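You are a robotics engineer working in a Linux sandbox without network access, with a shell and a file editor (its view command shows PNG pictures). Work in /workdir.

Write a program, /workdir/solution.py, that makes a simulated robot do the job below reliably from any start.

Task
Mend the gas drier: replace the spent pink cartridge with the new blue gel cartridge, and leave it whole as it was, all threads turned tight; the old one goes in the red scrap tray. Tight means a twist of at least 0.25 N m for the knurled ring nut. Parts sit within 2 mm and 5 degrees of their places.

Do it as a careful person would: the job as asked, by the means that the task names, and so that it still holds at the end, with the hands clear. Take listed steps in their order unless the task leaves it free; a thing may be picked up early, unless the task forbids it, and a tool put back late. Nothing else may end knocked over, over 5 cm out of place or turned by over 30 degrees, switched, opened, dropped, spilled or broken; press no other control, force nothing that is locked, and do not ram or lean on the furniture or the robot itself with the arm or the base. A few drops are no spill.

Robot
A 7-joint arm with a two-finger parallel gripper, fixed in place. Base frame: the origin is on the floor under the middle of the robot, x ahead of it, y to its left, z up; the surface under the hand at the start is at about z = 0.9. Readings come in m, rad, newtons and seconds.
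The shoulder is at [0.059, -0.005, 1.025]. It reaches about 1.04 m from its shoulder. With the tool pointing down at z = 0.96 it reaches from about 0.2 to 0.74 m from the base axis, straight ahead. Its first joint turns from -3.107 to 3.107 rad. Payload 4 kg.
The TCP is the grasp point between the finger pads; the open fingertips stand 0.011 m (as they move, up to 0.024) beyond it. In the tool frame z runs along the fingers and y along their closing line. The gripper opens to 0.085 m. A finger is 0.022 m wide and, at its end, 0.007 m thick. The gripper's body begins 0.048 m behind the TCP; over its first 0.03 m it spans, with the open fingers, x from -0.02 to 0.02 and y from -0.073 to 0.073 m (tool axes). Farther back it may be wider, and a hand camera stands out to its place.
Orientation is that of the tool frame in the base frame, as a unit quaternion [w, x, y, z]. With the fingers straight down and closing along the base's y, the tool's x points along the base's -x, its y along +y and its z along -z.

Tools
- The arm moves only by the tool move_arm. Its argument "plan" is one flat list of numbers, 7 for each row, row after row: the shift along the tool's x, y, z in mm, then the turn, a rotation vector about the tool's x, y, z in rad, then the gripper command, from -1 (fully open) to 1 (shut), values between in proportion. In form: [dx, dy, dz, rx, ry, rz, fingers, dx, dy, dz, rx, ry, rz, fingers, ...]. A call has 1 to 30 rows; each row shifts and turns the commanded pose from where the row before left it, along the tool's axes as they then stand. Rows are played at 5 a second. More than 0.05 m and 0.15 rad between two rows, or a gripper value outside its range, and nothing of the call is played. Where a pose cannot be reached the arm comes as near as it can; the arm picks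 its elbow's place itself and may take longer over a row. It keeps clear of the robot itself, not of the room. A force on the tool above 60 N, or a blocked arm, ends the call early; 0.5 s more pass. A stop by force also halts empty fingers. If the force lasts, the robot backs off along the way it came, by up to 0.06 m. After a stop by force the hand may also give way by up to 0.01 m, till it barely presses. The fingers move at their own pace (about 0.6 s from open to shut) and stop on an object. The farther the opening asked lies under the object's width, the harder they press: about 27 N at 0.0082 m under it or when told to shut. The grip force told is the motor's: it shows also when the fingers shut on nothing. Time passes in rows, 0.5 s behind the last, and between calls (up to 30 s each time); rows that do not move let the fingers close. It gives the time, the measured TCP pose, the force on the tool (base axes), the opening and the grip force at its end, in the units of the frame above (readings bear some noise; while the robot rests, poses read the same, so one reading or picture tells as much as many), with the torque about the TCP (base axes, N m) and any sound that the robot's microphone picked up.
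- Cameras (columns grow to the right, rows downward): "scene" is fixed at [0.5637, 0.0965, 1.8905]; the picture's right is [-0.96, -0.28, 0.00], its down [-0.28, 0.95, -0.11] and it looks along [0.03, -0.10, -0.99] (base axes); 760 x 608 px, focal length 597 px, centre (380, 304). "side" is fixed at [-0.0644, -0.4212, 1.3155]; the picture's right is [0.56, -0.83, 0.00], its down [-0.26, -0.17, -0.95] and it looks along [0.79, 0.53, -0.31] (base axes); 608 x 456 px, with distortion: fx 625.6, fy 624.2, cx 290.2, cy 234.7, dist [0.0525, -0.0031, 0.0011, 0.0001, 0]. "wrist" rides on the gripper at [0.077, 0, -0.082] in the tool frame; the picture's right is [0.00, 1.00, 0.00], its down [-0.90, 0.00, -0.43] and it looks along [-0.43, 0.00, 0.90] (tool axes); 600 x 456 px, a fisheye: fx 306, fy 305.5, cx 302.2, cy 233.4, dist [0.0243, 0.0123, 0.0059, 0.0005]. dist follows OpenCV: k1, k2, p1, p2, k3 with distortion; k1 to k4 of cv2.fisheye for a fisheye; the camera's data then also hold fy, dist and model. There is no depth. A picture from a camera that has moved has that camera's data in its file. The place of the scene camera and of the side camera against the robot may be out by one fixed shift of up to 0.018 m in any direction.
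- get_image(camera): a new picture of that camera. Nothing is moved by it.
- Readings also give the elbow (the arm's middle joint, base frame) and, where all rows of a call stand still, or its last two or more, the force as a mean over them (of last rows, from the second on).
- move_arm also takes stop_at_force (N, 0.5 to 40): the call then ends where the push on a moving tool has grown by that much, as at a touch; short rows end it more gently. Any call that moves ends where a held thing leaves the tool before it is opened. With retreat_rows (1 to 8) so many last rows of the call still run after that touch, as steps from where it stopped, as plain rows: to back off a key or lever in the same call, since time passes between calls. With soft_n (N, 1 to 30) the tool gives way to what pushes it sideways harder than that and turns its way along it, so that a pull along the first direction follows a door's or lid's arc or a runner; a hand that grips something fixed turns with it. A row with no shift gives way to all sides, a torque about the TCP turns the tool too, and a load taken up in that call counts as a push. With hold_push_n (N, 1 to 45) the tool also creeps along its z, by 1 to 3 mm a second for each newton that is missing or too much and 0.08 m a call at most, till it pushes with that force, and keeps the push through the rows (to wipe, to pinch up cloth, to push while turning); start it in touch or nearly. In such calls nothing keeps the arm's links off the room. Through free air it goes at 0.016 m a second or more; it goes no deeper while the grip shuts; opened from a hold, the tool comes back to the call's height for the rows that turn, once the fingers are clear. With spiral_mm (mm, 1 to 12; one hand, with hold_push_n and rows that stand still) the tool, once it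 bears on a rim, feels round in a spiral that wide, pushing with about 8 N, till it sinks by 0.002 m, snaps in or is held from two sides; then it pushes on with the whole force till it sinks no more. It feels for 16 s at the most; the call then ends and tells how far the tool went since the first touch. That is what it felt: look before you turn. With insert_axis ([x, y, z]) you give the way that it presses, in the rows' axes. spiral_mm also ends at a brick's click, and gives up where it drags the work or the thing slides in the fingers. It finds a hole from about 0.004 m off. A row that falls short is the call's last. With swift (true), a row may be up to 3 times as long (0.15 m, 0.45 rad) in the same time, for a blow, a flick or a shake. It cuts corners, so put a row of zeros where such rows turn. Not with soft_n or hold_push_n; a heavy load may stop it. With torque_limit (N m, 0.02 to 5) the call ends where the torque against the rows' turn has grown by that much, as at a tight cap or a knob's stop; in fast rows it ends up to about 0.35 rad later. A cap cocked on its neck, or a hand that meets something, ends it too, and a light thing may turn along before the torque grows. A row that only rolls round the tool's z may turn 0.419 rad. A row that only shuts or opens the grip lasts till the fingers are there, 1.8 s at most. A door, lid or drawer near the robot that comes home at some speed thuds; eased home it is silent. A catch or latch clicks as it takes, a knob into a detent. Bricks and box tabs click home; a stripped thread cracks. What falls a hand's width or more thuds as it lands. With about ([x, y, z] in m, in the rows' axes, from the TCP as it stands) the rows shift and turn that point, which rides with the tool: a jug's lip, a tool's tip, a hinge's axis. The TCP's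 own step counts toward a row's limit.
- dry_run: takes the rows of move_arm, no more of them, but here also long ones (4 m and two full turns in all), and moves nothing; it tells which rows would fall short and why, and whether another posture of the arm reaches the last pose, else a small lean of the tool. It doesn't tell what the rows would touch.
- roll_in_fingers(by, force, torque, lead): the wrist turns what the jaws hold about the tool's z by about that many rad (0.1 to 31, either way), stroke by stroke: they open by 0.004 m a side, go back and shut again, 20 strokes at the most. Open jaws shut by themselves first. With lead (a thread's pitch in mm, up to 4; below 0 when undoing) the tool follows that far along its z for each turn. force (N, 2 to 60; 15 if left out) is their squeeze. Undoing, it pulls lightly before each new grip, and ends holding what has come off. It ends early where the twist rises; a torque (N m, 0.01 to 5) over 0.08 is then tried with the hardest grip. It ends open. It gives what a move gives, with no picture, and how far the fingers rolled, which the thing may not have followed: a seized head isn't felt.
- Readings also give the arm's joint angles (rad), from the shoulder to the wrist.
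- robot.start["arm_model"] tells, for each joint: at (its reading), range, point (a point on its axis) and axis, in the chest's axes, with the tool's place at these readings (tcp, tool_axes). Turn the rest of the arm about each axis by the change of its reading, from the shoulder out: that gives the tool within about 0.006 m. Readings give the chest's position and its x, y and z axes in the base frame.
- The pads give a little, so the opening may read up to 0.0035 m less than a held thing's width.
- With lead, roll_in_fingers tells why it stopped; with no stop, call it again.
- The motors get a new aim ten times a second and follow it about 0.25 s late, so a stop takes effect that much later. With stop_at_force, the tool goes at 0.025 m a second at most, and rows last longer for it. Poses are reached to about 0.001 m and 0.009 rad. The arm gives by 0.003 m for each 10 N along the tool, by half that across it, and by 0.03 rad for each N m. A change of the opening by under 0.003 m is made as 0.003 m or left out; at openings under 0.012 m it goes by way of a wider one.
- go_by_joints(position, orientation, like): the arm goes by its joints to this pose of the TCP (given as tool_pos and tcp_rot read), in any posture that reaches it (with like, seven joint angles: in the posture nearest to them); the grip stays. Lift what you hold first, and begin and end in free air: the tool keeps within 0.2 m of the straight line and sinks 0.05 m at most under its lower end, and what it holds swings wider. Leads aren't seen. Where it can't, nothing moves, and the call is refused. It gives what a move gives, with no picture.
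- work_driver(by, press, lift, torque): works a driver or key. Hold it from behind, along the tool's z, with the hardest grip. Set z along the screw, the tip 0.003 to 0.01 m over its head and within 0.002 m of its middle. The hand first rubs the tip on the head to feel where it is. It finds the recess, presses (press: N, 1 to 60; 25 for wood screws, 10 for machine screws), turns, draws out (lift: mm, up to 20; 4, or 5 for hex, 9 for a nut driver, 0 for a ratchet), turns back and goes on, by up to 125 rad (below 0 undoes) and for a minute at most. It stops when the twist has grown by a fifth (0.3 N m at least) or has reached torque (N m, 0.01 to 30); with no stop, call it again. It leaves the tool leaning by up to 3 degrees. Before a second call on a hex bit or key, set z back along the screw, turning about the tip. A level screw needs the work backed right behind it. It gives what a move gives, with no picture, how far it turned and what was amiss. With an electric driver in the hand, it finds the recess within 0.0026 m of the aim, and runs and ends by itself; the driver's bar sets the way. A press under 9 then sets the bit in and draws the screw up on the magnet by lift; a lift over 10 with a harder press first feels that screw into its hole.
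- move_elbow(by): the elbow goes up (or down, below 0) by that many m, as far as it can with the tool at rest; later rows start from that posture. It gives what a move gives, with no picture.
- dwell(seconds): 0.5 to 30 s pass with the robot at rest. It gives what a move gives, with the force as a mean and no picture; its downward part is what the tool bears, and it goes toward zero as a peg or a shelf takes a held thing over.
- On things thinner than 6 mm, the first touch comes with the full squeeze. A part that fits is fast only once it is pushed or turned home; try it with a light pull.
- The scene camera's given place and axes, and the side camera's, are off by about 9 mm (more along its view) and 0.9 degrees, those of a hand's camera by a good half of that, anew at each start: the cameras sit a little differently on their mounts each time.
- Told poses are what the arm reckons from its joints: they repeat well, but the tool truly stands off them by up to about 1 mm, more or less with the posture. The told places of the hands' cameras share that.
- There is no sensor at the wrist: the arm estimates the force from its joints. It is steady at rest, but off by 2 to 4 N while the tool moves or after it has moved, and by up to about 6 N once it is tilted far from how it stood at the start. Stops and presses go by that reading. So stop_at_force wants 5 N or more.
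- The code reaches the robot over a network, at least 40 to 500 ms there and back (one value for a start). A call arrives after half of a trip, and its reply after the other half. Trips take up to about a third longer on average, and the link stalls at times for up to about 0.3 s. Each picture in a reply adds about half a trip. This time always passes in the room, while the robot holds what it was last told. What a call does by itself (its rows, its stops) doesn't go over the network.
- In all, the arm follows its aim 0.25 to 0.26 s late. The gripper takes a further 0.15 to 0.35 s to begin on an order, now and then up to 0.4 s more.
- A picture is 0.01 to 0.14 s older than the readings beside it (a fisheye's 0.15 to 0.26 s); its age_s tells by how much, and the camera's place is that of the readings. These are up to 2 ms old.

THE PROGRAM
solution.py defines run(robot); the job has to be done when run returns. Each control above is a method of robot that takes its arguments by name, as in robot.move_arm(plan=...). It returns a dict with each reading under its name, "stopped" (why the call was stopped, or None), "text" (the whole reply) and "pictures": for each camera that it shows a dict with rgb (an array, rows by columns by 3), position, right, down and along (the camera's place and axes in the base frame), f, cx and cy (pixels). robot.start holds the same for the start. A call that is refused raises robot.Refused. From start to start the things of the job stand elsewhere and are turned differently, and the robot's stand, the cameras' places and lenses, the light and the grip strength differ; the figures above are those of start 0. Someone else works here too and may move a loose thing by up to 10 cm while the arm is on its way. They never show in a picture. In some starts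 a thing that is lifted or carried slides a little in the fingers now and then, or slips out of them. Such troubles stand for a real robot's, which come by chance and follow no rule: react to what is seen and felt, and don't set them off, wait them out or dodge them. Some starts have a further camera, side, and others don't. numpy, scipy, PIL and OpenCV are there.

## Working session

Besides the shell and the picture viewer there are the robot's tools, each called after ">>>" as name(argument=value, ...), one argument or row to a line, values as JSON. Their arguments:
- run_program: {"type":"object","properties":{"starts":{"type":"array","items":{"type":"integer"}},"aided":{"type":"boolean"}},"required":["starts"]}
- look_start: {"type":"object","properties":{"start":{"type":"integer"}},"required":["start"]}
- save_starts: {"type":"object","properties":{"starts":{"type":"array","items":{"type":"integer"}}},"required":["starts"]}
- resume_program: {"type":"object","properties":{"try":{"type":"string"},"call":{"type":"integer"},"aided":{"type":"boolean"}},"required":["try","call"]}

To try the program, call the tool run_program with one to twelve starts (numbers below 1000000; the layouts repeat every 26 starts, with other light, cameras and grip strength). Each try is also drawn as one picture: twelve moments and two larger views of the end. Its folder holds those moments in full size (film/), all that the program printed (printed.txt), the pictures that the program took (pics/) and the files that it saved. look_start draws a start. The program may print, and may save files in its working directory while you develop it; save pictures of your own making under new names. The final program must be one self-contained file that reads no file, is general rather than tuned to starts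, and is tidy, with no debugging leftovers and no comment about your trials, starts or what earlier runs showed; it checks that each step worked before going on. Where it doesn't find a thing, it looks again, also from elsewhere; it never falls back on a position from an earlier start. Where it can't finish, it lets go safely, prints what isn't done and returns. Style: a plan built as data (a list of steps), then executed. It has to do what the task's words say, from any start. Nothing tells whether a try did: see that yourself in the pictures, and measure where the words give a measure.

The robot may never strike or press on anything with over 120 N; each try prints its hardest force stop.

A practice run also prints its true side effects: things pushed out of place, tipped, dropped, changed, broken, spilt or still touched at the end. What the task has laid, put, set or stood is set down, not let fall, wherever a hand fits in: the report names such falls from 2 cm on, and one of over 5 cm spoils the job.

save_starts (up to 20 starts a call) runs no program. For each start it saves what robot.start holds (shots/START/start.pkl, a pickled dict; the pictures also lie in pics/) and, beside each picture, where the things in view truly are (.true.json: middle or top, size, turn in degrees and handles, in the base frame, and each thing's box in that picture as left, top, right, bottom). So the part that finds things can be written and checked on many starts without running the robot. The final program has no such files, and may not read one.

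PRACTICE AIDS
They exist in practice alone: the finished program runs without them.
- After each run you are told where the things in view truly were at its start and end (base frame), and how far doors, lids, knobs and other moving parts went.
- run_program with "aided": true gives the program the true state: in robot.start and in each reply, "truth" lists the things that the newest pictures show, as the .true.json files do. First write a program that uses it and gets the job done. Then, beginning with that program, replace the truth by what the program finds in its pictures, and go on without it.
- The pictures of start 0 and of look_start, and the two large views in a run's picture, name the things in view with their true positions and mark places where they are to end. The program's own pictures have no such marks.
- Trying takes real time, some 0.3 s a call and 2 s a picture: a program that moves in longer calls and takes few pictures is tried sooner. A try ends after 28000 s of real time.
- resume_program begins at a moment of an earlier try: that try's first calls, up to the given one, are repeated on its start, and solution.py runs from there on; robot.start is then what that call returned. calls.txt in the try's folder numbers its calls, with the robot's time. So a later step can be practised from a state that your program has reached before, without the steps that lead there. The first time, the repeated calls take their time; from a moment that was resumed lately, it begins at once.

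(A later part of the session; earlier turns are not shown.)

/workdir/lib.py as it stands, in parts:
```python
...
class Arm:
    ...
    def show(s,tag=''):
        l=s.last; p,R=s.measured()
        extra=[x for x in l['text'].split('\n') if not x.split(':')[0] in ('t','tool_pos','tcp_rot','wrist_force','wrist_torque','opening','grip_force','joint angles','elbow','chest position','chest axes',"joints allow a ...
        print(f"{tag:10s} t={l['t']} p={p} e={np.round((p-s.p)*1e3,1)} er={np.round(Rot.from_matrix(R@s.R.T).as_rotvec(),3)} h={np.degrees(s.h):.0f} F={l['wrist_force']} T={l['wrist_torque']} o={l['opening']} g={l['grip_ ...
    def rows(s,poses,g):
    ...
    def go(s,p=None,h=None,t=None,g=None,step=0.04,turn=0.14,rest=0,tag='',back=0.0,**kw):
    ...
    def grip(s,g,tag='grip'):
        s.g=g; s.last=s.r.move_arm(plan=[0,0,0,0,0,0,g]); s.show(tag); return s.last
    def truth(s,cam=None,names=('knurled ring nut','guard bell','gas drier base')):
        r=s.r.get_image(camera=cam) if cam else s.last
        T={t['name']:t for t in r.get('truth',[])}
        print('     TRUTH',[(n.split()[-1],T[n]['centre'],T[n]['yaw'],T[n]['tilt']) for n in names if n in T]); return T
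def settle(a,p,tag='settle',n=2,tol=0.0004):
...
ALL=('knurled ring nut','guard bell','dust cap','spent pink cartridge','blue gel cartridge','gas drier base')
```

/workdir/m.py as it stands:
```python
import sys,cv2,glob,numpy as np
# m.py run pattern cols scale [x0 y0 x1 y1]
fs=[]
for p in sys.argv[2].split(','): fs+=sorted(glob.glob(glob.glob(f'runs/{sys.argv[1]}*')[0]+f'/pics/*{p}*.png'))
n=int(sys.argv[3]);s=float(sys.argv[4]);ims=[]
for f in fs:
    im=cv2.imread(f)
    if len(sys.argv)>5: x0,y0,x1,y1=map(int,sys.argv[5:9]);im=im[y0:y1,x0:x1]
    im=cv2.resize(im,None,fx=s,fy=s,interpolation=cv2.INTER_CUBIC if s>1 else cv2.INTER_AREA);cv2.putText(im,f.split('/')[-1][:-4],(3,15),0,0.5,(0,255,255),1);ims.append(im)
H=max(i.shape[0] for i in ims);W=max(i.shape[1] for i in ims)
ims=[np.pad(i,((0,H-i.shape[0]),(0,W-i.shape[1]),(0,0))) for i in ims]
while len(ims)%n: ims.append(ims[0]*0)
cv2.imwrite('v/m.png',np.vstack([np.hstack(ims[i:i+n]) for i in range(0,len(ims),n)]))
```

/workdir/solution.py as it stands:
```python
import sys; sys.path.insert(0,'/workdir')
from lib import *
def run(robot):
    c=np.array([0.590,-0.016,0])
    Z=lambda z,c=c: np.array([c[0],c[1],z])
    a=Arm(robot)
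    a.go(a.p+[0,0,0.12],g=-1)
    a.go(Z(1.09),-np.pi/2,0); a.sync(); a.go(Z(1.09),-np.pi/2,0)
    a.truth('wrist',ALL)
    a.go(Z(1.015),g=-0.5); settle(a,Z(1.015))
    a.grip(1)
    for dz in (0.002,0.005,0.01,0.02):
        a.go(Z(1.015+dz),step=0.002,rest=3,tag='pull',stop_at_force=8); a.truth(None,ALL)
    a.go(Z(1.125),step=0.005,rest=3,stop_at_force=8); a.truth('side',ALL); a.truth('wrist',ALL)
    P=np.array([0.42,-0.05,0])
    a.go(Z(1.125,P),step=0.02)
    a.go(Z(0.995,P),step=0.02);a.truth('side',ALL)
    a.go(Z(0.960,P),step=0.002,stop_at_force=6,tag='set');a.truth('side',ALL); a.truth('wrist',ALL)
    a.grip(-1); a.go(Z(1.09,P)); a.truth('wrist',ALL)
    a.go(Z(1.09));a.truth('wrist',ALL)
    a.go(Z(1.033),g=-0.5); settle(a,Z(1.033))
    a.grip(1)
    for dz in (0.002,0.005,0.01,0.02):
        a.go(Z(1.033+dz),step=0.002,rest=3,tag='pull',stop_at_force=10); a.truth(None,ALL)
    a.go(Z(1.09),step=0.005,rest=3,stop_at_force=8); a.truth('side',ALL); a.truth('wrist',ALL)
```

```bash
cd /workdir; cat runs/006*/printed.txt | sed -E "s/er=\[[^]]*\]//; s/, \('base.*//; s/\('cartridge', \[0.553[^)]*\)//" | cut -c1-260; python3 m.py 006 _side,_wrist 4 0.82
```

```text
           t=162.5 p=[ 0.5851 -0.0132  1.0875] e=[-0.6  0.4  2.4]  h=-37 F=[0.7, 0.0, -0.7] T=[0.05, 0.05, -0.24] o=0.0851 g=0.0 
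           t=165.1 p=[ 0.5899 -0.0152  1.0932] e=[-0.1  0.8  3.2]  h=-90 F=[1.5, -1.2, 0.5] T=[0.21, 0.22, 0.0] o=0.0851 g=0.1 
           t=165.9 p=[ 0.5899 -0.0159  1.0893] e=[-0.1  0.1 -0.7]  h=-90 F=[0.7, 0.1, 1.3] T=[0.02, 0.17, 0.08] o=0.0851 g=0.1 
     TRUTH [('nut', [0.589, -0.021, 0.953], 80.0, 0), ('bell', [0.589, -0.021, 0.993], -86.0, 0), ('cap', [0.59, -0.021, 1.02], -86.0, 0), ('cartridge', [0.59, -0.021, 0.978], -87.0, 0), 
           t=167.4 p=[ 0.59   -0.0158  1.0142] e=[ 0.   0.2 -0.8]  h=-90 F=[1.2, 0.9, 1.7] T=[-0.02, 0.25, -0.01] o=0.0644 g=0.1 
settle     t=168.2 p=[ 0.59   -0.0159  1.0145] e=[ 0.   0.1 -0.5]  h=-90 F=[1.2, 0.7, 1.9] T=[0.01, 0.25, -0.01] o=0.0644 g=0.0 
settle     t=169.0 p=[ 0.5899 -0.0158  1.0153] e=[-0.1  0.2  0.3]  h=-90 F=[1.2, 1.1, 1.8] T=[-0.11, 0.2, -0.15] o=0.0644 g=0.1 
grip       t=170.3 p=[ 0.5902 -0.0164  1.0155] e=[ 0.2 -0.4  0.5]  h=-90 F=[0.4, -0.8, 2.7] T=[0.2, 0.2, -0.04] o=0.0419 g=26.5 ['mean force: [0.9, 0.29, 1.74]']
pull       t=171.9 p=[ 0.59   -0.0163  1.0172] e=[ 0.  -0.3  0.2]  h=-90 F=[0.3, -0.9, 0.8] T=[0.26, 0.02, 0.0] o=0.0419 g=26.7 ['mean force: [0.28, -0.83, 0.72]']
     TRUTH [('nut', [0.589, -0.021, 0.953], 80.0, 0), ('bell', [0.59, -0.021, 0.995], -86.0, 1), ('cap', [0.59, -0.021, 1.02], -86.0, 0), ('cartridge', [0.59, -0.021, 0.978], -87.0, 0), 
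pull       t=173.5 p=[ 0.59   -0.0162  1.0199] e=[ 0.  -0.2 -0.1]  h=-90 F=[0.4, -0.1, 0.1] T=[0.07, 0.18, -0.09] o=0.0419 g=26.8 ['mean force: [0.46, -0.13, 0.15]']
     TRUTH [('nut', [0.589, -0.021, 0.953], 80.0, 0), ('bell', [0.59, -0.021, 0.997], -86.0, 1), ('cap', [0.59, -0.021, 1.02], -86.0, 0), ('cartridge', [0.59, -0.021, 0.978], -87.0, 0), 
pull       t=174.9 p=[ 0.5894 -0.0164  1.0202] e=[0. 0. 0.]  h=-90 F=[0.1, 0.2, -1.9] T=[0.03, 0.07, -0.12] o=0.0419 g=26.5 ["stopped in row 4: the force on the tool changed by as much as was asked; the commanded pose now lies on the row's line, as far along a
     TRUTH [('nut', [0.589, -0.021, 0.953], 80.0, 0), ('bell', [0.59, -0.021, 0.998], -86.0, 0), ('cap', [0.59, -0.021, 1.02], -86.0, 0), ('cartridge', [0.59, -0.021, 0.978], -87.0, 0), 
pull       t=176.3 p=[ 0.5896 -0.0164  1.0202] e=[0. 0. 0.]  h=-90 F=[0.7, 0.0, -1.5] T=[0.05, 0.23, -0.09] o=0.0419 g=27.1 ["stopped in row 4: the force on the tool changed by as much as was asked; the commanded pose now lies on the row's line, as far along a
     TRUTH [('nut', [0.589, -0.021, 0.953], 80.0, 0), ('bell', [0.59, -0.021, 0.998], -86.0, 0), ('cap', [0.59, -0.021, 1.02], -86.0, 0), ('cartridge', [0.59, -0.021, 0.978], -87.0, 0), 
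           t=177.4 p=[ 0.5896 -0.0167  1.0203] e=[0. 0. 0.]  h=-90 F=[-0.6, -0.5, -1.4] T=[0.18, 0.23, -0.13] o=0.0419 g=26.9 ["stopped in row 3: the force on the tool changed by as much as was asked; the commanded pose now lies on the row's line, as far along
     TRUTH [('nut', [0.589, -0.021, 0.953], 80.0, 0), ('bell', [0.59, -0.021, 0.998], -86.0, 0), ('cap', [0.589, -0.022, 1.02], -86.0, 0), ('cartridge', [0.589, -0.021, 0.978], -87.0, 0), 
     TRUTH [('nut', [0.589, -0.021, 0.953], 80.0, 0), ('bell', [0.59, -0.021, 0.998], -86.0, 0), ('cap', [0.589, -0.022, 1.02], -86.0, 0), ('cartridge', [0.589, -0.021, 0.978], -87.0, 0), 
           t=180.6 p=[ 0.4198 -0.0502  1.1244] e=[-0.2 -0.2 -0.6]  h=-90 F=[0.3, 1.1, -18.9] T=[0.06, 0.2, -0.05] o=0.0413 g=27.0 
           t=182.6 p=[ 0.4223 -0.0527  1.0077] e=[ 2.3 -2.7 12.7]  h=-90 F=[1.2, -4.0, 5.8] T=[-0.2, 0.26, 0.14] o=0.0413 g=26.4 
     TRUTH [('nut', [0.422, -0.064, 0.953], 84.0, 0), ('bell', [0.422, -0.063, 0.993], -79.0, 0), ('cap', [0.422, -0.064, 1.02], -103.0, 0), ('cartridge', [0.422, -0.064, 0.978], -103.0, 0), 
set        t=183.9 p=[ 0.423  -0.053   1.0134] e=[0. 0. 0.]  h=-90 F=[-0.7, 0.1, -2.8] T=[0.0, 0.12, -0.14] o=0.0413 g=27.2 ["stopped in row 3: the force on the tool changed by as much as was asked; the commanded pose now lies on the row's line, as far along a
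     TRUTH [('nut', [0.422, -0.064, 0.953], 84.0, 0), ('bell', [0.423, -0.063, 0.998], -79.0, 0), ('cap', [0.423, -0.064, 1.02], -102.0, 0), ('cartridge', [0.422, -0.064, 0.978], -103.0, 0), 
     TRUTH [('nut', [0.422, -0.064, 0.953], 84.0, 0), ('bell', [0.423, -0.063, 0.998], -79.0, 0), ('cap', [0.423, -0.064, 1.02], -102.0, 0), ('cartridge', [0.422, -0.064, 0.978], -103.0, 0), 
grip       t=186.7 p=[ 0.4218 -0.0533  1.0139] e=[-1.2 -0.3  0.5]  h=-90 F=[0.1, 0.9, 0.1] T=[0.05, 0.09, 0.03] o=0.0851 g=0.1 ['mean force: [-0.25, 0.11, -3.49]']
           t=187.7 p=[ 0.4202 -0.0496  1.0845] e=[ 0.2  0.4 -5.5]  h=-90 F=[-0.1, 0.5, 0.0] T=[0.02, -0.01, 0.04] o=0.0851 g=0.0 
     TRUTH [('nut', [0.422, -0.064, 0.953], 84.0, 0), ('bell', [0.421, -0.064, 0.993], -79.0, 0), ('cap', [0.422, -0.064, 1.02], -103.0, 0), ('cartridge', [0.421, -0.064, 0.978], -103.0, 0), 
           t=189.3 p=[ 0.59   -0.0157  1.084 ] e=[ 0.   0.3 -6. ]  h=-90 F=[1.4, -0.6, -0.2] T=[0.0, 0.31, -0.08] o=0.0851 g=0.1 
     TRUTH [('nut', [0.422, -0.064, 0.953], 84.0, 0), ('bell', [0.421, -0.064, 0.993], -79.0, 0), ('cap', [0.422, -0.064, 1.02], -103.0, 0), ('cartridge', [0.421, -0.064, 0.978], -103.0, 0), 
           t=190.4 p=[ 0.5899 -0.0157  1.0272] e=[-0.1  0.3 -5.8]  h=-90 F=[0.5, -1.0, -0.4] T=[0.26, 0.22, 0.24] o=0.0644 g=0.0 
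settle     t=191.2 p=[ 0.5896 -0.0155  1.0328] e=[-0.4  0.5 -0.2]  h=-90 F=[1.1, 0.0, 0.7] T=[0.03, 0.19, -0.1] o=0.0644 g=0.1 
settle     t=191.9 p=[ 0.5901 -0.0164  1.0332] e=[ 0.1 -0.4  0.2]  h=-90 F=[0.6, 0.4, 1.5] T=[-0.11, 0.17, -0.02] o=0.0644 g=0.0 
grip       t=193.3 p=[ 0.5901 -0.0163  1.033 ] e=[ 0.1 -0.3  0. ]  h=-90 F=[0.6, 0.4, 1.5] T=[-0.1, 0.17, -0.03] o=0.0 g=15.8 ['mean force: [0.69, 0.32, 1.6]']
pull       t=194.9 p=[ 0.5902 -0.0165  1.035 ] e=[ 0.2 -0.5  0. ]  h=-90 F=[1.1, 0.9, 1.0] T=[-0.14, 0.19, -0.07] o=0.0 g=16.5 ['mean force: [1.02, 0.84, 1.01]']
     TRUTH [('nut', [0.422, -0.064, 0.953], 84.0, 0), ('bell', [0.421, -0.064, 0.993], -79.0, 0), ('cap', [0.422, -0.064, 1.02], -103.0, 0), ('cartridge', [0.421, -0.064, 0.978], -103.0, 0), 
pull       t=196.4 p=[ 0.5901 -0.0165  1.0377] e=[ 0.1 -0.5 -0.3]  h=-90 F=[0.8, 0.5, 0.9] T=[-0.11, 0.15, -0.1] o=0.0 g=17.0 ['mean force: [0.67, 0.49, 0.83]']
     TRUTH [('nut', [0.422, -0.064, 0.953], 84.0, 0), ('bell', [0.421, -0.064, 0.993], -79.0, 0), ('cap', [0.422, -0.064, 1.02], -103.0, 0), ('cartridge', [0.421, -0.064, 0.978], -103.0, 0), 
pull       t=198.2 p=[ 0.5899 -0.0164  1.0429] e=[-0.1 -0.4 -0.1]  h=-90 F=[0.9, 0.2, -0.3] T=[-0.02, 0.18, -0.09] o=0.0 g=16.9 ['mean force: [0.91, 0.25, -0.18]']
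     TRUTH [('nut', [0.422, -0.064, 0.953], 84.0, 0), ('bell', [0.421, -0.064, 0.993], -79.0, 0), ('cap', [0.422, -0.064, 1.02], -103.0, 0), ('cartridge', [0.421, -0.064, 0.978], -103.0, 0), 
pull       t=200.5 p=[ 0.5898 -0.016   1.0528] e=[-0.2  0.  -0.2]  h=-90 F=[0.0, 0.6, 1.0] T=[0.09, 0.07, -0.18] o=0.0 g=16.3 ['mean force: [0.04, 0.58, 1.21]']
     TRUTH [('nut', [0.422, -0.064, 0.953], 84.0, 0), ('bell', [0.421, -0.064, 0.993], -79.0, 0), ('cap', [0.422, -0.064, 1.02], -103.0, 0), ('cartridge', [0.421, -0.064, 0.978], -103.0, 0), 
           t=203.3 p=[ 0.5907 -0.0167  1.0901] e=[ 0.7 -0.7  0.1]  h=-90 F=[1.0, 0.3, 0.7] T=[-0.13, 0.18, -0.07] o=0.0 g=16.5 ['mean force: [1.09, 0.39, 0.63]']
     TRUTH [('nut', [0.422, -0.064, 0.953], 84.0, 0), ('bell', [0.421, -0.064, 0.993], -79.0, 0), ('cap', [0.422, -0.064, 1.02], -103.0, 0), ('cartridge', [0.421, -0.064, 0.978], -103.0, 0), 
     TRUTH [('nut', [0.422, -0.064, 0.953], 84.0, 0), ('bell', [0.421, -0.064, 0.993], -79.0, 0), ('cap', [0.422, -0.064, 1.02], -103.0, 0), ('cartridge', [0.421, -0.064, 0.978], -103.0, 0), 
```

View /workdir/v/m.png

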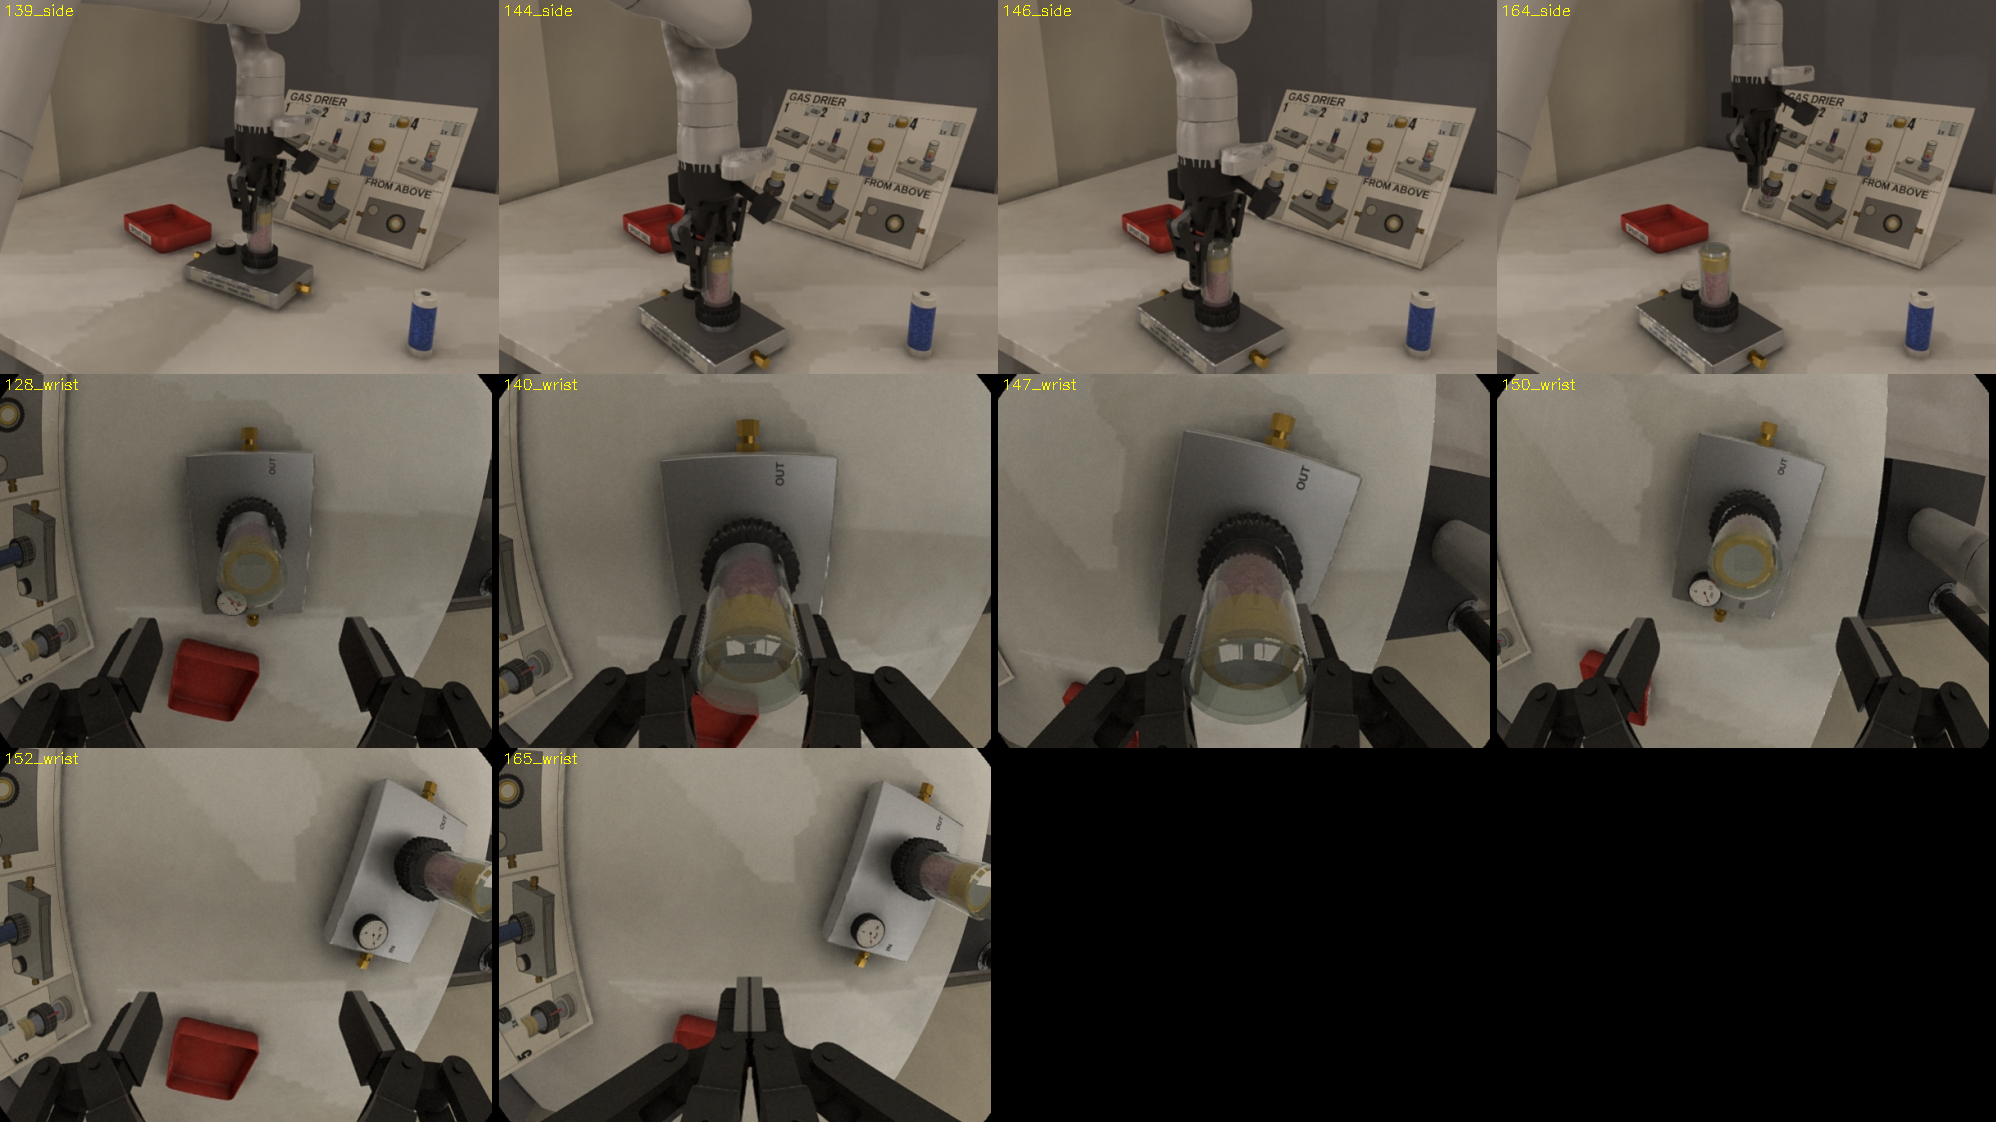

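```bash
cd /workdir; python3 - <<'EOF'
s=open('lib.py').read()
s=s.replace("""print('     TRUTH',[(n.split()[-1],T[n]['centre'],T[n]['yaw'],T[n]['tilt']) for n in names if n in T]); return T""",
"""print('     TRUTH',' '.join(f"{n.split()[-2 if n[0] in 'sb' else -1]}{[round(1000*x) for x in T[n]['centre']]}y{T[n]['yaw']:.0f}t{T[n]['tilt']}" for n in names if n in T)); return T""")
s=s.replace("""extra or '')""","""' '.join(x[:110] for x in extra))""")
open('lib.py','w').write(s)
s=open('solution.py').read()
s=s.replace("a.truth('side',ALL); a.truth('wrist',ALL)\n    P=","a.truth('side',ALL); a.truth('wrist',ALL)\n    if a.last['stopped']: return\n    P=")
open('solution.py','w').write(s)
EOF
```

```text
(no output)
```

>>> resume_program(
  try="005_start0",
  call=124,
  aided=true,
)

```text
start 0: the program ran to its end; ended at 256 s after 37 calls; force stops 0; side effects: gd dust is still touched; picture: runs/007_start0/film.png
truly, at the start (base frame, m): gas drier base middle [0.588, 0.004, 0.926], turned -90.0 degrees; blue gel cartridge middle [0.553, -0.29, 0.942], turned -1.0 degrees; dust cap middle [0.588, -0.016, 1.02], turned -90.0 degrees; guard bell middle [0.588, -0.016, 0.993], turned -90.0 degrees; knurled ring nut middle [0.588, -0.016, 0.948], turned -90.0 degrees; spent pink cartridge middle [0.588, -0.016, 0.978], turned -90.0 degrees; scrap top [0.658, 0.242, 0.904], turned -108.0 degrees
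truly, at the end (base frame, m): gas drier base middle [0.59, 0.004, 0.926], turned -89.0 degrees; blue gel cartridge middle [0.553, -0.29, 0.942], turned -1.0 degrees; dust cap middle [0.589, -0.016, 1.077], turned -89.0 degrees; guard bell middle [0.42, -0.049, 0.945], turned -89.0 degrees; knurled ring nut middle [0.42, -0.049, 0.912], turned -45.0 degrees; spent pink cartridge middle [0.59, -0.016, 0.978], turned -89.0 degrees; scrap top [0.658, 0.242, 0.904], turned -108.0 degrees; red scrap tray middle [0.658, 0.242, 0.917], turned -108.0 degrees; leaflet middle [0.916, -0.036, 1.033], turned -99.0 degrees
.5904 -0.0163  1.0344] e=[ 0.4 -0.3  1.4] er=[0.001 0.001 0.   ] h=-90 F=[2.3, 0.2, 0.7] T=[0.1, 0.31, -0.01] o=0.064 g=0.1 
settle     t=242.9 p=[ 0.5902 -0.0154  1.0317] e=[ 0.2  0.6 -1.3] er=[0.001 0.001 0.   ] h=-90 F=[2.1, 0.4, 0.3] T=[0.01, 0.26, 0.05] o=0.064 g=0.1 
settle     t=243.7 p=[ 0.5894 -0.017   1.033 ] e=[-0.6 -1.   0. ] er=[0.001 0.001 0.   ] h=-90 F=[1.5, 0.4, -0.4] T=[0.03, 0.32, -0.03] o=0.064 g=0.0 
grip       t=245.6 p=[ 0.5894 -0.0169  1.0328] e=[-0.6 -0.9 -0.2] er=[0.001 0.001 0.   ] h=-90 F=[1.8, 0.4, -0.5] T=[0.03, 0.34, -0.03] o=0.0353 g=26.8 mean force: [1.75, 0.53, -0.49]
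pull       t=247.1 p=[ 0.5893 -0.0169  1.0353] e=[-0.7 -0.9  0.3] er=[0.001 0.001 0.   ] h=-90 F=[1.8, 1.3, 0.3] T=[-0.18, 0.28, -0.06] o=0.0353 g=26.6 mean force: [1.69, 1.22, 0.23]
     TRUTH nut[420, -49, 912]y-45t0 bell[420, -49, 945]y-89t0 cap[589, -16, 1023]y-89t1 pink[590, -16, 979]y-89t0 gel[553, -290, 942]y-1t0 base[590, 4, 926]y-89t0
pull       t=248.7 p=[ 0.5893 -0.017   1.0385] e=[-0.7 -1.   0.5] er=[0.001 0.001 0.   ] h=-90 F=[1.3, 0.7, 0.6] T=[-0.06, 0.16, -0.09] o=0.0353 g=26.3 mean force: [1.21, 0.67, 0.52]
     TRUTH nut[420, -49, 912]y-45t0 bell[420, -49, 945]y-89t0 cap[589, -16, 1026]y-89t1 pink[590, -16, 979]y-89t0 gel[553, -290, 942]y-1t0 base[590, 4, 926]y-89t0
pull       t=250.4 p=[ 0.5891 -0.0168  1.0431] e=[-0.9 -0.8  0.1] er=[0.001 0.001 0.   ] h=-90 F=[2.0, 1.0, -0.2] T=[-0.09, 0.31, 0.0] o=0.0353 g=26.5 mean force: [2.01, 1.1, -0.08]
     TRUTH nut[420, -49, 912]y-45t0 bell[420, -49, 945]y-89t0 cap[589, -16, 1031]y-89t1 pink[590, -16, 978]y-89t0 gel[553, -290, 942]y-1t0 base[590, 4, 926]y-89t0
pull       t=252.8 p=[ 0.5892 -0.0167  1.053 ] e=[-0.8 -0.7  0. ] er=[0.001 0.001 0.   ] h=-90 F=[2.4, 1.5, 0.7] T=[-0.11, 0.34, -0.1] o=0.0353 g=26.2 mean force: [2.23, 1.41, 0.74]
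     TRUTH nut[420, -49, 912]y-45t0 bell[420, -49, 945]y-89t0 cap[589, -16, 1041]y-89t1 pink[590, -16, 978]y-89t0 gel[553, -290, 942]y-1t0 base[590, 4, 926]y-89t0
           t=255.6 p=[ 0.5892 -0.0167  1.0899] e=[-0.8 -0.7 -0.1] er=[0.001 0.001 0.   ] h=-90 F=[1.0, 0.6, 0.5] T=[-0.05, 0.13, -0.15] o=0.0353 g=26.1 mean force: [0.96, 0.43, 0.58]
     TRUTH nut[420, -49, 912]y-45t0 bell[420, -49, 945]y-89t0 cap[589, -16, 1077]y-89t1 pink[590, -16, 978]y-89t0 gel[553, -290, 942]y-1t0 base[590, 4, 926]y-89t0
     TRUTH nut[420, -49, 912]y-45t0 bell[420, -49, 945]y-89t0 cap[589, -16, 1077]y-89t1 pink[590, -16, 978]y-89t0 gel[553, -290, 942]y-1t0 base[590, 4, 926]y-89t0
```

```bash
cd /workdir; cat runs/007*/printed.txt | sed -E "s/er=\[[^]]*\]//; s/ gel\[.*//" | cut -c1-200; python3 m.py 007 _side,_wrist 4 0.82
```

```text
           t=208.3 p=[ 0.5877 -0.0113  1.0875] e=[0.1 0.8 0.2]  h=-97 F=[1.6, 0.9, -1.6] T=[-0.27, 0.07, -0.31] o=0.0851 g=0.2 
           t=210.2 p=[ 0.5905 -0.014   1.0907] e=[0.5 2.  0.7]  h=-90 F=[-0.9, 0.8, 1.0] T=[-0.07, -0.23, -0.06] o=0.0851 g=0.0 
           t=211.0 p=[ 0.5896 -0.0179  1.0895] e=[-0.4 -1.9 -0.5]  h=-90 F=[0.3, 0.8, 1.9] T=[-0.11, 0.17, 0.11] o=0.0851 g=0.0 
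     TRUTH nut[590, -16, 954]y-45t0 bell[590, -16, 993]y-89t0 cap[590, -16, 1020]y-89t0 pink[590, -16, 978]y-89t0
           t=212.1 p=[ 0.5898 -0.0169  1.0148] e=[-0.2 -0.9 -0.2]  h=-90 F=[0.1, 0.9, 1.7] T=[-0.13, 0.01, -0.04] o=0.0644 g=0.1 
settle     t=212.8 p=[ 0.5894 -0.0159  1.0148] e=[-0.6  0.1 -0.2]  h=-90 F=[1.0, 0.7, 1.2] T=[0.0, 0.06, -0.03] o=0.0644 g=0.0 
settle     t=213.6 p=[ 0.5909 -0.0166  1.0148] e=[ 0.9 -0.6 -0.2]  h=-90 F=[0.8, 1.2, 1.7] T=[-0.09, 0.17, -0.05] o=0.0644 g=0.0 
grip       t=215.3 p=[ 0.5909 -0.0166  1.0147] e=[ 0.9 -0.6 -0.3]  h=-90 F=[0.9, 0.5, 1.1] T=[-0.08, 0.15, 0.01] o=0.0419 g=26.6 mean force: [0.96, 0.7, 1.3]
pull       t=216.8 p=[ 0.5905 -0.0168  1.0169] e=[ 0.5 -0.8 -0.1]  h=-90 F=[1.3, 0.1, 0.7] T=[0.02, 0.17, -0.05] o=0.0419 g=26.4 mean force: [1.23, 0.32, 0.75]
     TRUTH nut[590, -16, 954]y-45t0 bell[591, -16, 995]y-89t0 cap[590, -16, 1020]y-89t0 pink[590, -16, 978]y-89t0
pull       t=218.4 p=[ 0.5908 -0.0165  1.0201] e=[ 0.8 -0.5  0.1]  h=-90 F=[0.5, 0.7, 0.2] T=[-0.11, 0.15, -0.12] o=0.0419 g=26.3 mean force: [0.57, 0.61, 0.29]
     TRUTH nut[590, -16, 954]y-45t0 bell[591, -16, 998]y-89t0 cap[590, -16, 1020]y-89t0 pink[590, -16, 978]y-89t0
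pull       t=220.2 p=[ 0.5905 -0.0167  1.0247] e=[ 0.5 -0.7 -0.3]  h=-90 F=[0.8, 0.5, -0.9] T=[0.03, 0.22, -0.19] o=0.0419 g=26.4 mean force: [0.81, 0.55, -0.87]
     TRUTH nut[590, -16, 958]y-45t0 bell[591, -16, 1003]y-89t0 cap[590, -16, 1020]y-89t0 pink[590, -16, 978]y-89t0
pull       t=222.5 p=[ 0.5902 -0.0165  1.0354] e=[ 0.2 -0.5  0.4]  h=-90 F=[2.5, 1.5, -1.1] T=[-0.22, 0.45, -0.16] o=0.0419 g=26.8 mean force: [2.49, 1.59, -1.11]
     TRUTH nut[590, -16, 969]y-45t0 bell[590, -16, 1014]y-89t0 cap[590, -16, 1020]y-89t0 pink[590, -16, 978]y-89t0
           t=227.5 p=[ 0.5904 -0.0165  1.1243] e=[ 0.4 -0.5 -0.7]  h=-90 F=[0.7, 0.4, 0.1] T=[-0.03, 0.07, -0.06] o=0.0419 g=26.2 mean force: [0.85, 0.42, 0.29]
     TRUTH nut[590, -16, 1058]y-45t0 bell[590, -16, 1103]y-89t0 cap[590, -16, 1020]y-89t0 pink[590, -16, 978]y-89t0
     TRUTH nut[590, -16, 1058]y-45t0 bell[590, -16, 1103]y-89t0 cap[590, -16, 1020]y-89t0 pink[590, -16, 978]y-89t0
           t=230.0 p=[ 0.4202 -0.0501  1.1247] e=[ 0.2 -0.1 -0.3]  h=-90 F=[1.6, 0.6, -0.6] T=[0.13, 0.31, 0.02] o=0.0419 g=27.5 
           t=232.0 p=[ 0.4198 -0.0499  0.9944] e=[-0.2  0.1 -0.6]  h=-90 F=[1.4, -0.3, 0.7] T=[0.0, 0.19, -0.04] o=0.0419 g=26.6 
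     TRUTH nut[420, -50, 928]y-45t0 bell[420, -50, 973]y-89t0 cap[590, -16, 1020]y-89t0 pink[590, -16, 978]y-89t0
set        t=236.2 p=[ 0.4204 -0.0491  0.9666] e=[0. 0. 0.]  h=-90 F=[0.7, 0.4, 0.2] T=[0.05, 0.07, 0.17] o=0.0419 g=26.5 stopped in row 18: the force on the tool changed by as much as was asked; the 
     TRUTH nut[420, -49, 912]y-45t0 bell[420, -49, 945]y-89t0 cap[590, -16, 1020]y-89t0 pink[590, -16, 978]y-89t0
     TRUTH nut[420, -49, 912]y-45t0 bell[420, -49, 945]y-89t0 cap[590, -16, 1020]y-89t0 pink[590, -16, 978]y-89t0
grip       t=238.1 p=[ 0.4205 -0.0491  0.9667] e=[0.1 0.  0.1]  h=-90 F=[0.7, 0.3, 0.0] T=[0.06, 0.04, 0.16] o=0.0851 g=0.1 mean force: [0.93, 0.38, -0.16]
           t=239.4 p=[ 0.4197 -0.0499  1.0907] e=[-0.3  0.1  0.7]  h=-90 F=[1.2, -0.7, 0.9] T=[0.12, 0.23, 0.12] o=0.0851 g=0.0 
     TRUTH nut[420, -49, 912]y-45t0 bell[420, -49, 945]y-89t0 cap[590, -16, 1020]y-89t0 pink[590, -16, 978]y-89t0
           t=241.1 p=[ 0.5903 -0.0157  1.0901] e=[0.3 0.3 0.1]  h=-90 F=[-0.2, 0.3, 0.3] T=[-0.1, 0.02, -0.06] o=0.0851 g=0.1 
     TRUTH nut[420, -49, 912]y-45t0 bell[420, -49, 945]y-89t0 cap[590, -16, 1020]y-89t0 pink[590, -16, 978]y-89t0
           t=242.2 p=[ 0.5904 -0.0163  1.0344] e=[ 0.4 -0.3  1.4]  h=-90 F=[2.3, 0.2, 0.7] T=[0.1, 0.31, -0.01] o=0.064 g=0.1 
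settle     t=242.9 p=[ 0.5902 -0.0154  1.0317] e=[ 0.2  0.6 -1.3]  h=-90 F=[2.1, 0.4, 0.3] T=[0.01, 0.26, 0.05] o=0.064 g=0.1 
settle     t=243.7 p=[ 0.5894 -0.017   1.033 ] e=[-0.6 -1.   0. ]  h=-90 F=[1.5, 0.4, -0.4] T=[0.03, 0.32, -0.03] o=0.064 g=0.0 
grip       t=245.6 p=[ 0.5894 -0.0169  1.0328] e=[-0.6 -0.9 -0.2]  h=-90 F=[1.8, 0.4, -0.5] T=[0.03, 0.34, -0.03] o=0.0353 g=26.8 mean force: [1.75, 0.53, -0.49]
pull       t=247.1 p=[ 0.5893 -0.0169  1.0353] e=[-0.7 -0.9  0.3]  h=-90 F=[1.8, 1.3, 0.3] T=[-0.18, 0.28, -0.06] o=0.0353 g=26.6 mean force: [1.69, 1.22, 0.23]
     TRUTH nut[420, -49, 912]y-45t0 bell[420, -49, 945]y-89t0 cap[589, -16, 1023]y-89t1 pink[590, -16, 979]y-89t0
pull       t=248.7 p=[ 0.5893 -0.017   1.0385] e=[-0.7 -1.   0.5]  h=-90 F=[1.3, 0.7, 0.6] T=[-0.06, 0.16, -0.09] o=0.0353 g=26.3 mean force: [1.21, 0.67, 0.52]
     TRUTH nut[420, -49, 912]y-45t0 bell[420, -49, 945]y-89t0 cap[589, -16, 1026]y-89t1 pink[590, -16, 979]y-89t0
pull       t=250.4 p=[ 0.5891 -0.0168  1.0431] e=[-0.9 -0.8  0.1]  h=-90 F=[2.0, 1.0, -0.2] T=[-0.09, 0.31, 0.0] o=0.0353 g=26.5 mean force: [2.01, 1.1, -0.08]
     TRUTH nut[420, -49, 912]y-45t0 bell[420, -49, 945]y-89t0 cap[589, -16, 1031]y-89t1 pink[590, -16, 978]y-89t0
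pull       t=252.8 p=[ 0.5892 -0.0167  1.053 ] e=[-0.8 -0.7  0. ]  h=-90 F=[2.4, 1.5, 0.7] T=[-0.11, 0.34, -0.1] o=0.0353 g=26.2 mean force: [2.23, 1.41, 0.74]
     TRUTH nut[420, -49, 912]y-45t0 bell[420, -49, 945]y-89t0 cap[589, -16, 1041]y-89t1 pink[590, -16, 978]y-89t0
           t=255.6 p=[ 0.5892 -0.0167  1.0899] e=[-0.8 -0.7 -0.1]  h=-90 F=[1.0, 0.6, 0.5] T=[-0.05, 0.13, -0.15] o=0.0353 g=26.1 mean force: [0.96, 0.43, 0.58]
     TRUTH nut[420, -49, 912]y-45t0 bell[420, -49, 945]y-89t0 cap[589, -16, 1077]y-89t1 pink[590, -16, 978]y-89t0
     TRUTH nut[420, -49, 912]y-45t0 bell[420, -49, 945]y-89t0 cap[589, -16, 1077]y-89t1 pink[590, -16, 978]y-89t0
```

View /workdir/v/m.png

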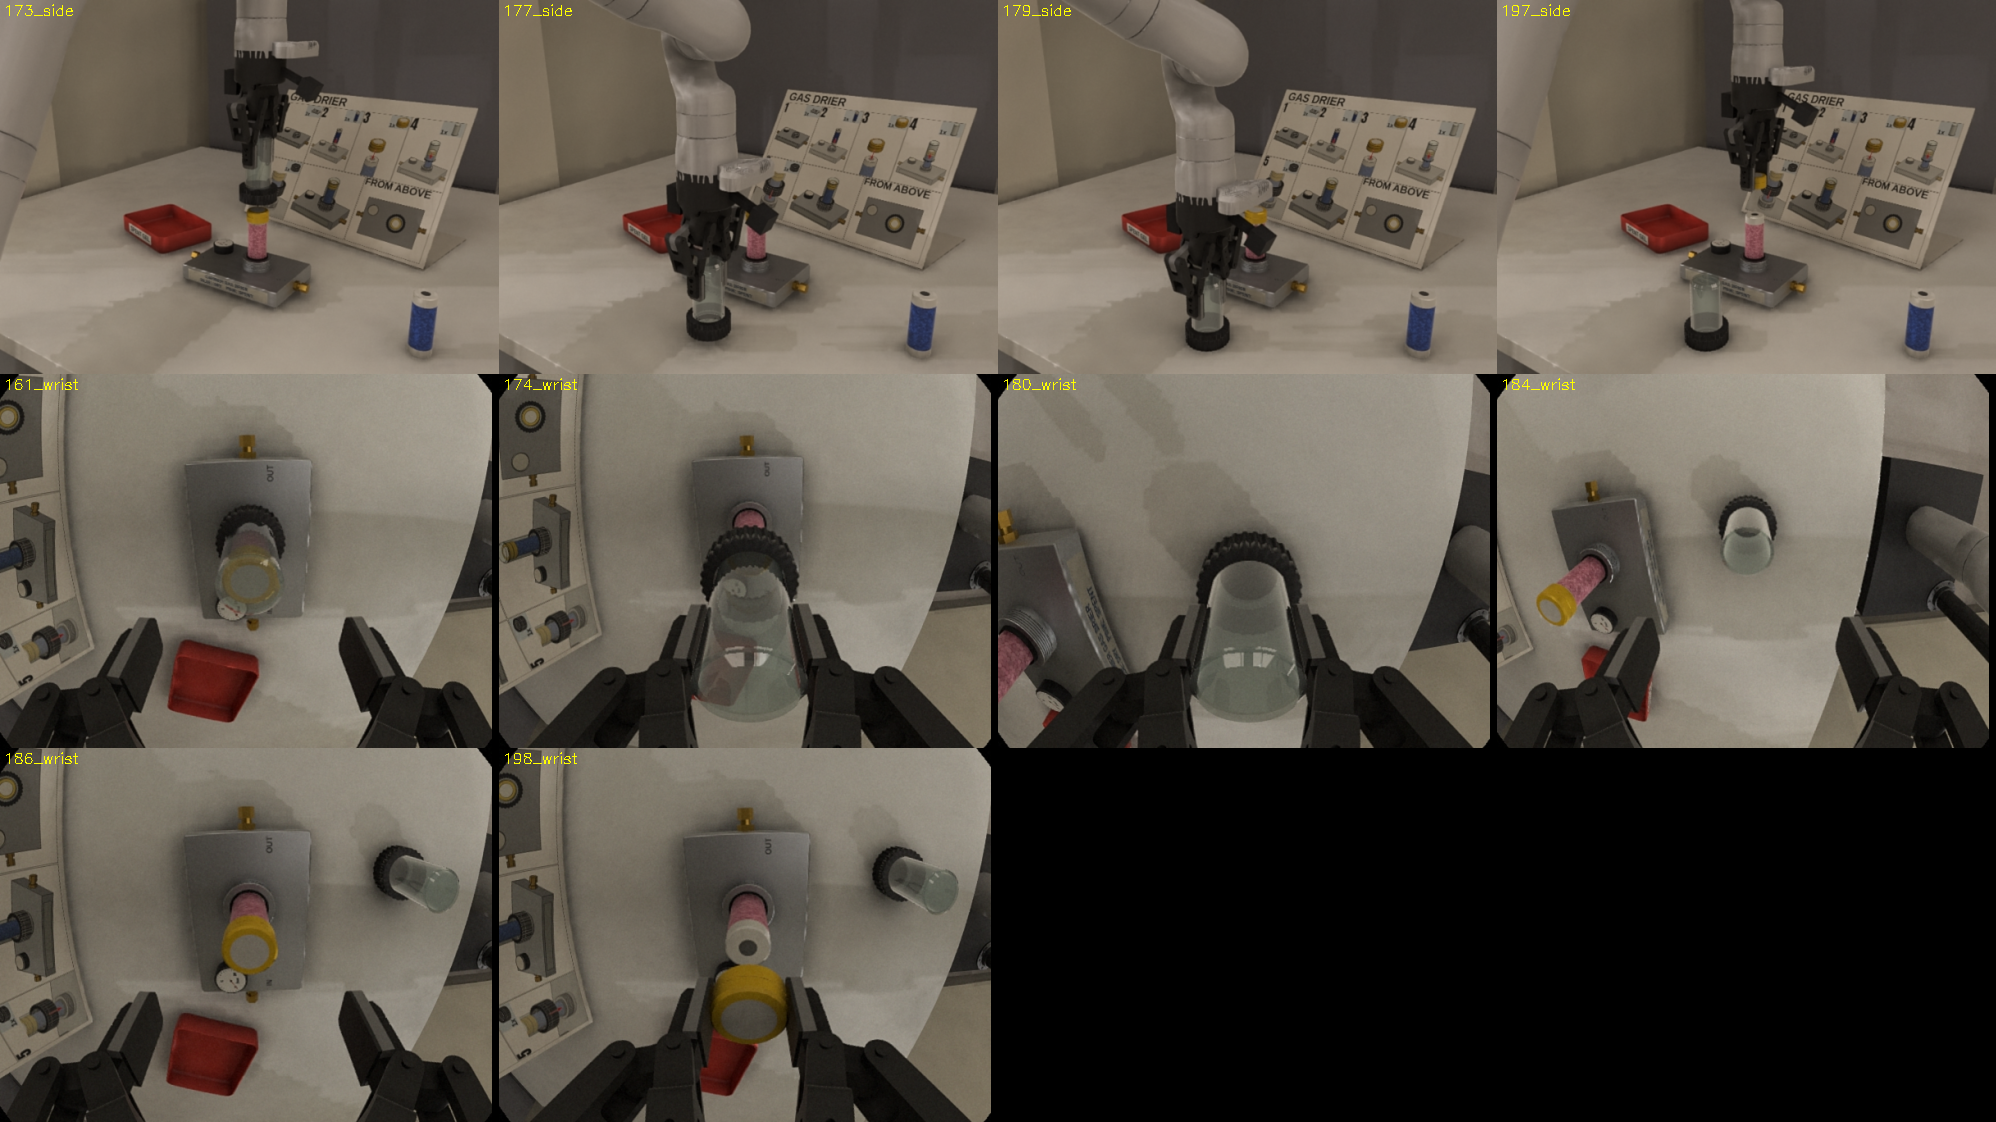

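```bash
cd /workdir; tail -2 runs/007*/calls.txt; cat > solution.py <<'EOF'
import sys; sys.path.insert(0,'/workdir')
from lib import *
def run(robot):
    c=np.array([0.590,-0.016,0])
    Z=lambda z,c=c: np.array([c[0],c[1],z])
    a=Arm(robot)
    P=np.array([0.45,0.12,0])
    a.go(Z(1.09,P));a.go(Z(0.94,P));a.go(Z(0.91,P),step=0.002,stop_at_force=6,tag='set'); a.truth(None,ALL)
    a.grip(-0.5);a.go(Z(1.0,P));a.truth('wrist',ALL);a.go(Z(1.09,P));a.go(Z(1.09))
    a.go(Z(1.01));a.grip(1)
    for dz in (0.002,0.005,0.01,0.02):
        a.go(Z(1.01+dz),step=0.002,rest=3,tag='pull',stop_at_force=12); a.truth(None,ALL)
    a.go(Z(1.09),step=0.005,rest=3,stop_at_force=8);a.truth('wrist',ALL)
    if a.last['stopped']: return
    Tr=np.array([0.658,0.242,0])
    a.go(Z(1.09,Tr));a.go(Z(1.0,Tr));a.truth('wrist',ALL);a.go(Z(0.96,Tr),step=0.002,stop_at_force=6,tag='set'); a.truth(None,ALL)
    a.grip(-0.5);a.go(Z(1.09,Tr));a.truth('wrist',ALL)
    a.go(Z(1.09));a.truth('wrist',ALL);a.go(Z(1.0));a.truth('wrist',ALL);a.truth('side',ALL);a.go(Z(1.09))
    Bl=np.array([0.553,-0.29,0])
    a.go(Z(1.09,Bl));a.truth('wrist',ALL);a.go(Z(1.02,Bl));a.truth('wrist',ALL);a.go(Z(0.974,Bl));a.truth('wrist',ALL);a.grip(1);a.go(Z(1.05,Bl));a.truth('wrist',ALL)
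    a.go(Z(1.05));a.go(Z(1.035));a.truth('wrist',ALL)
    a.go(Z(1.0),step=0.002,stop_at_force=8,tag='insert');a.truth('wrist',ALL)
    a.grip(-0.5);a.go(Z(1.09));a.truth('wrist',ALL)
EOF
```

```text
160 255.6 s get_image
161 255.7 s get_image
```

>>> resume_program(
  try="007_start0",
  call=159,
  aided=true,
)

```text
start 0: the program ran to its end; ended at 318 s after 46 calls; force stops 0; side effects: none; picture: runs/008_start0/film.png
truly, at the start (base frame, m): gas drier base middle [0.588, 0.004, 0.926], turned -90.0 degrees; blue gel cartridge middle [0.553, -0.29, 0.942], turned -1.0 degrees; dust cap middle [0.588, -0.016, 1.02], turned -90.0 degrees; guard bell middle [0.588, -0.016, 0.993], turned -90.0 degrees; knurled ring nut middle [0.588, -0.016, 0.948], turned -90.0 degrees; spent pink cartridge middle [0.588, -0.016, 0.978], turned -90.0 degrees; scrap top [0.658, 0.242, 0.904], turned -108.0 degrees
truly, at the end (base frame, m): gas drier base middle [0.59, 0.004, 0.926], turned -89.0 degrees; blue gel cartridge middle [0.59, -0.016, 0.978], turned -1.0 degrees; dust cap middle [0.451, 0.119, 0.909], turned -89.0 degrees; guard bell middle [0.42, -0.049, 0.945], turned -89.0 degrees; knurled ring nut middle [0.42, -0.049, 0.912], turned -45.0 degrees; spent pink cartridge middle [0.659, 0.24, 0.946], turned -89.0 degrees; scrap top [0.658, 0.242, 0.904], turned -108.0 degrees; red scrap tray middle [0.658, 0.242, 0.917], turned -108.0 degrees; leaflet middle [0.916, -0.036, 1.033], turned -99.0 degrees
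     t=304.0 p=[ 0.5501 -0.29    1.0211] e=[-2.9  0.   1.1] er=[-0.001  0.    -0.006] h=-90 F=[1.7, 0.2, 2.4] T=[-0.06, 0.28, -0.01] o=0.0637 g=0.0 
     TRUTH nut[420, -49, 912]y-45t0 bell[420, -49, 945]y-89t0 cap[451, 119, 909]y-89t0 pink[659, 240, 946]y-89t0 gel[553, -290, 942]y-1t0 base[590, 4, 926]y-89t0
           t=305.1 p=[ 0.55   -0.2903  0.9741] e=[-3.  -0.3  0.1] er=[-0.001  0.    -0.003] h=-90 F=[0.0, -0.1, 2.3] T=[0.07, -0.05, 0.12] o=0.0637 g=0.1 
     TRUTH nut[420, -49, 912]y-45t0 bell[420, -49, 945]y-89t0 cap[451, 119, 909]y-89t0 pink[659, 240, 946]y-89t0 gel[553, -290, 942]y-1t0 base[590, 4, 926]y-89t0
grip       t=307.1 p=[ 0.55   -0.2905  0.9748] e=[-3.  -0.5  0.8] er=[-0.001  0.    -0.006] h=-90 F=[0.4, -0.3, 1.8] T=[0.15, -0.01, 0.05] o=0.03 g=26.7 mean force: [0.44, -0.4, 1.75]
           t=308.0 p=[ 0.5504 -0.2901  1.0505] e=[-2.6 -0.1  0.5] er=[-0.001  0.    -0.006] h=-90 F=[0.2, 0.9, 0.4] T=[-0.1, 0.09, 0.03] o=0.03 g=26.4 
     TRUTH nut[420, -49, 912]y-45t0 bell[420, -49, 945]y-89t0 cap[451, 119, 909]y-89t0 pink[659, 240, 946]y-89t0 gel[551, -289, 1018]y-1t0 base[590, 4, 926]y-89t0
           t=310.1 p=[ 0.5888 -0.0161  1.0501] e=[-1.2 -0.1  0.1] er=[-0.003  0.001 -0.006] h=-90 F=[1.4, 0.3, -0.4] T=[0.0, 0.23, -0.09] o=0.03 g=26.3 
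           t=310.8 p=[ 0.5888 -0.0157  1.0357] e=[-1.2  0.3  0.7] er=[-0.003 -0.001 -0.003] h=-90 F=[0.2, 0.9, 0.3] T=[-0.08, 0.06, -0.01] o=0.03 g=26.0 
     TRUTH nut[420, -49, 912]y-45t0 bell[420, -49, 945]y-89t0 cap[451, 119, 909]y-89t0 pink[659, 240, 946]y-89t0 gel[589, -15, 1003]y-1t0 base[590, 4, 926]y-89t0
insert     t=315.0 p=[ 0.5897 -0.0168  1.0108] e=[0. 0. 0.] er=[0. 0. 0.] h=-90 F=[1.2, -0.8, 1.4] T=[-0.2, 0.01, 0.16] o=0.03 g=26.4 stopped in row 18: the force on the tool changed by as much as was asked; the commanded pose now lies on the r
     TRUTH nut[420, -49, 912]y-45t0 bell[420, -49, 945]y-89t0 cap[451, 119, 909]y-89t0 pink[659, 240, 946]y-89t0 gel[590, -16, 979]y-1t0 base[590, 4, 926]y-89t0
grip       t=316.5 p=[ 0.5885 -0.0162  1.0107] e=[-1.2  0.6 -0.1] er=[ 0.001 -0.001 -0.   ] h=-90 F=[-0.1, 0.4, 1.3] T=[0.01, 0.02, 0.1] o=0.0637 g=0.1 mean force: [0.49, -0.1, 0.99]
           t=317.5 p=[ 0.5887 -0.0154  1.0897] e=[-1.3  0.6 -0.3] er=[-0.001 -0.001 -0.003] h=-90 F=[1.6, 1.2, 0.3] T=[-0.15, 0.19, 0.02] o=0.0637 g=0.0 
     TRUTH nut[420, -49, 912]y-45t0 bell[420, -49, 945]y-89t0 cap[451, 119, 909]y-89t0 pink[659, 240, 946]y-89t0 gel[590, -16, 978]y-1t0 base[590, 4, 926]y-89t0
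```

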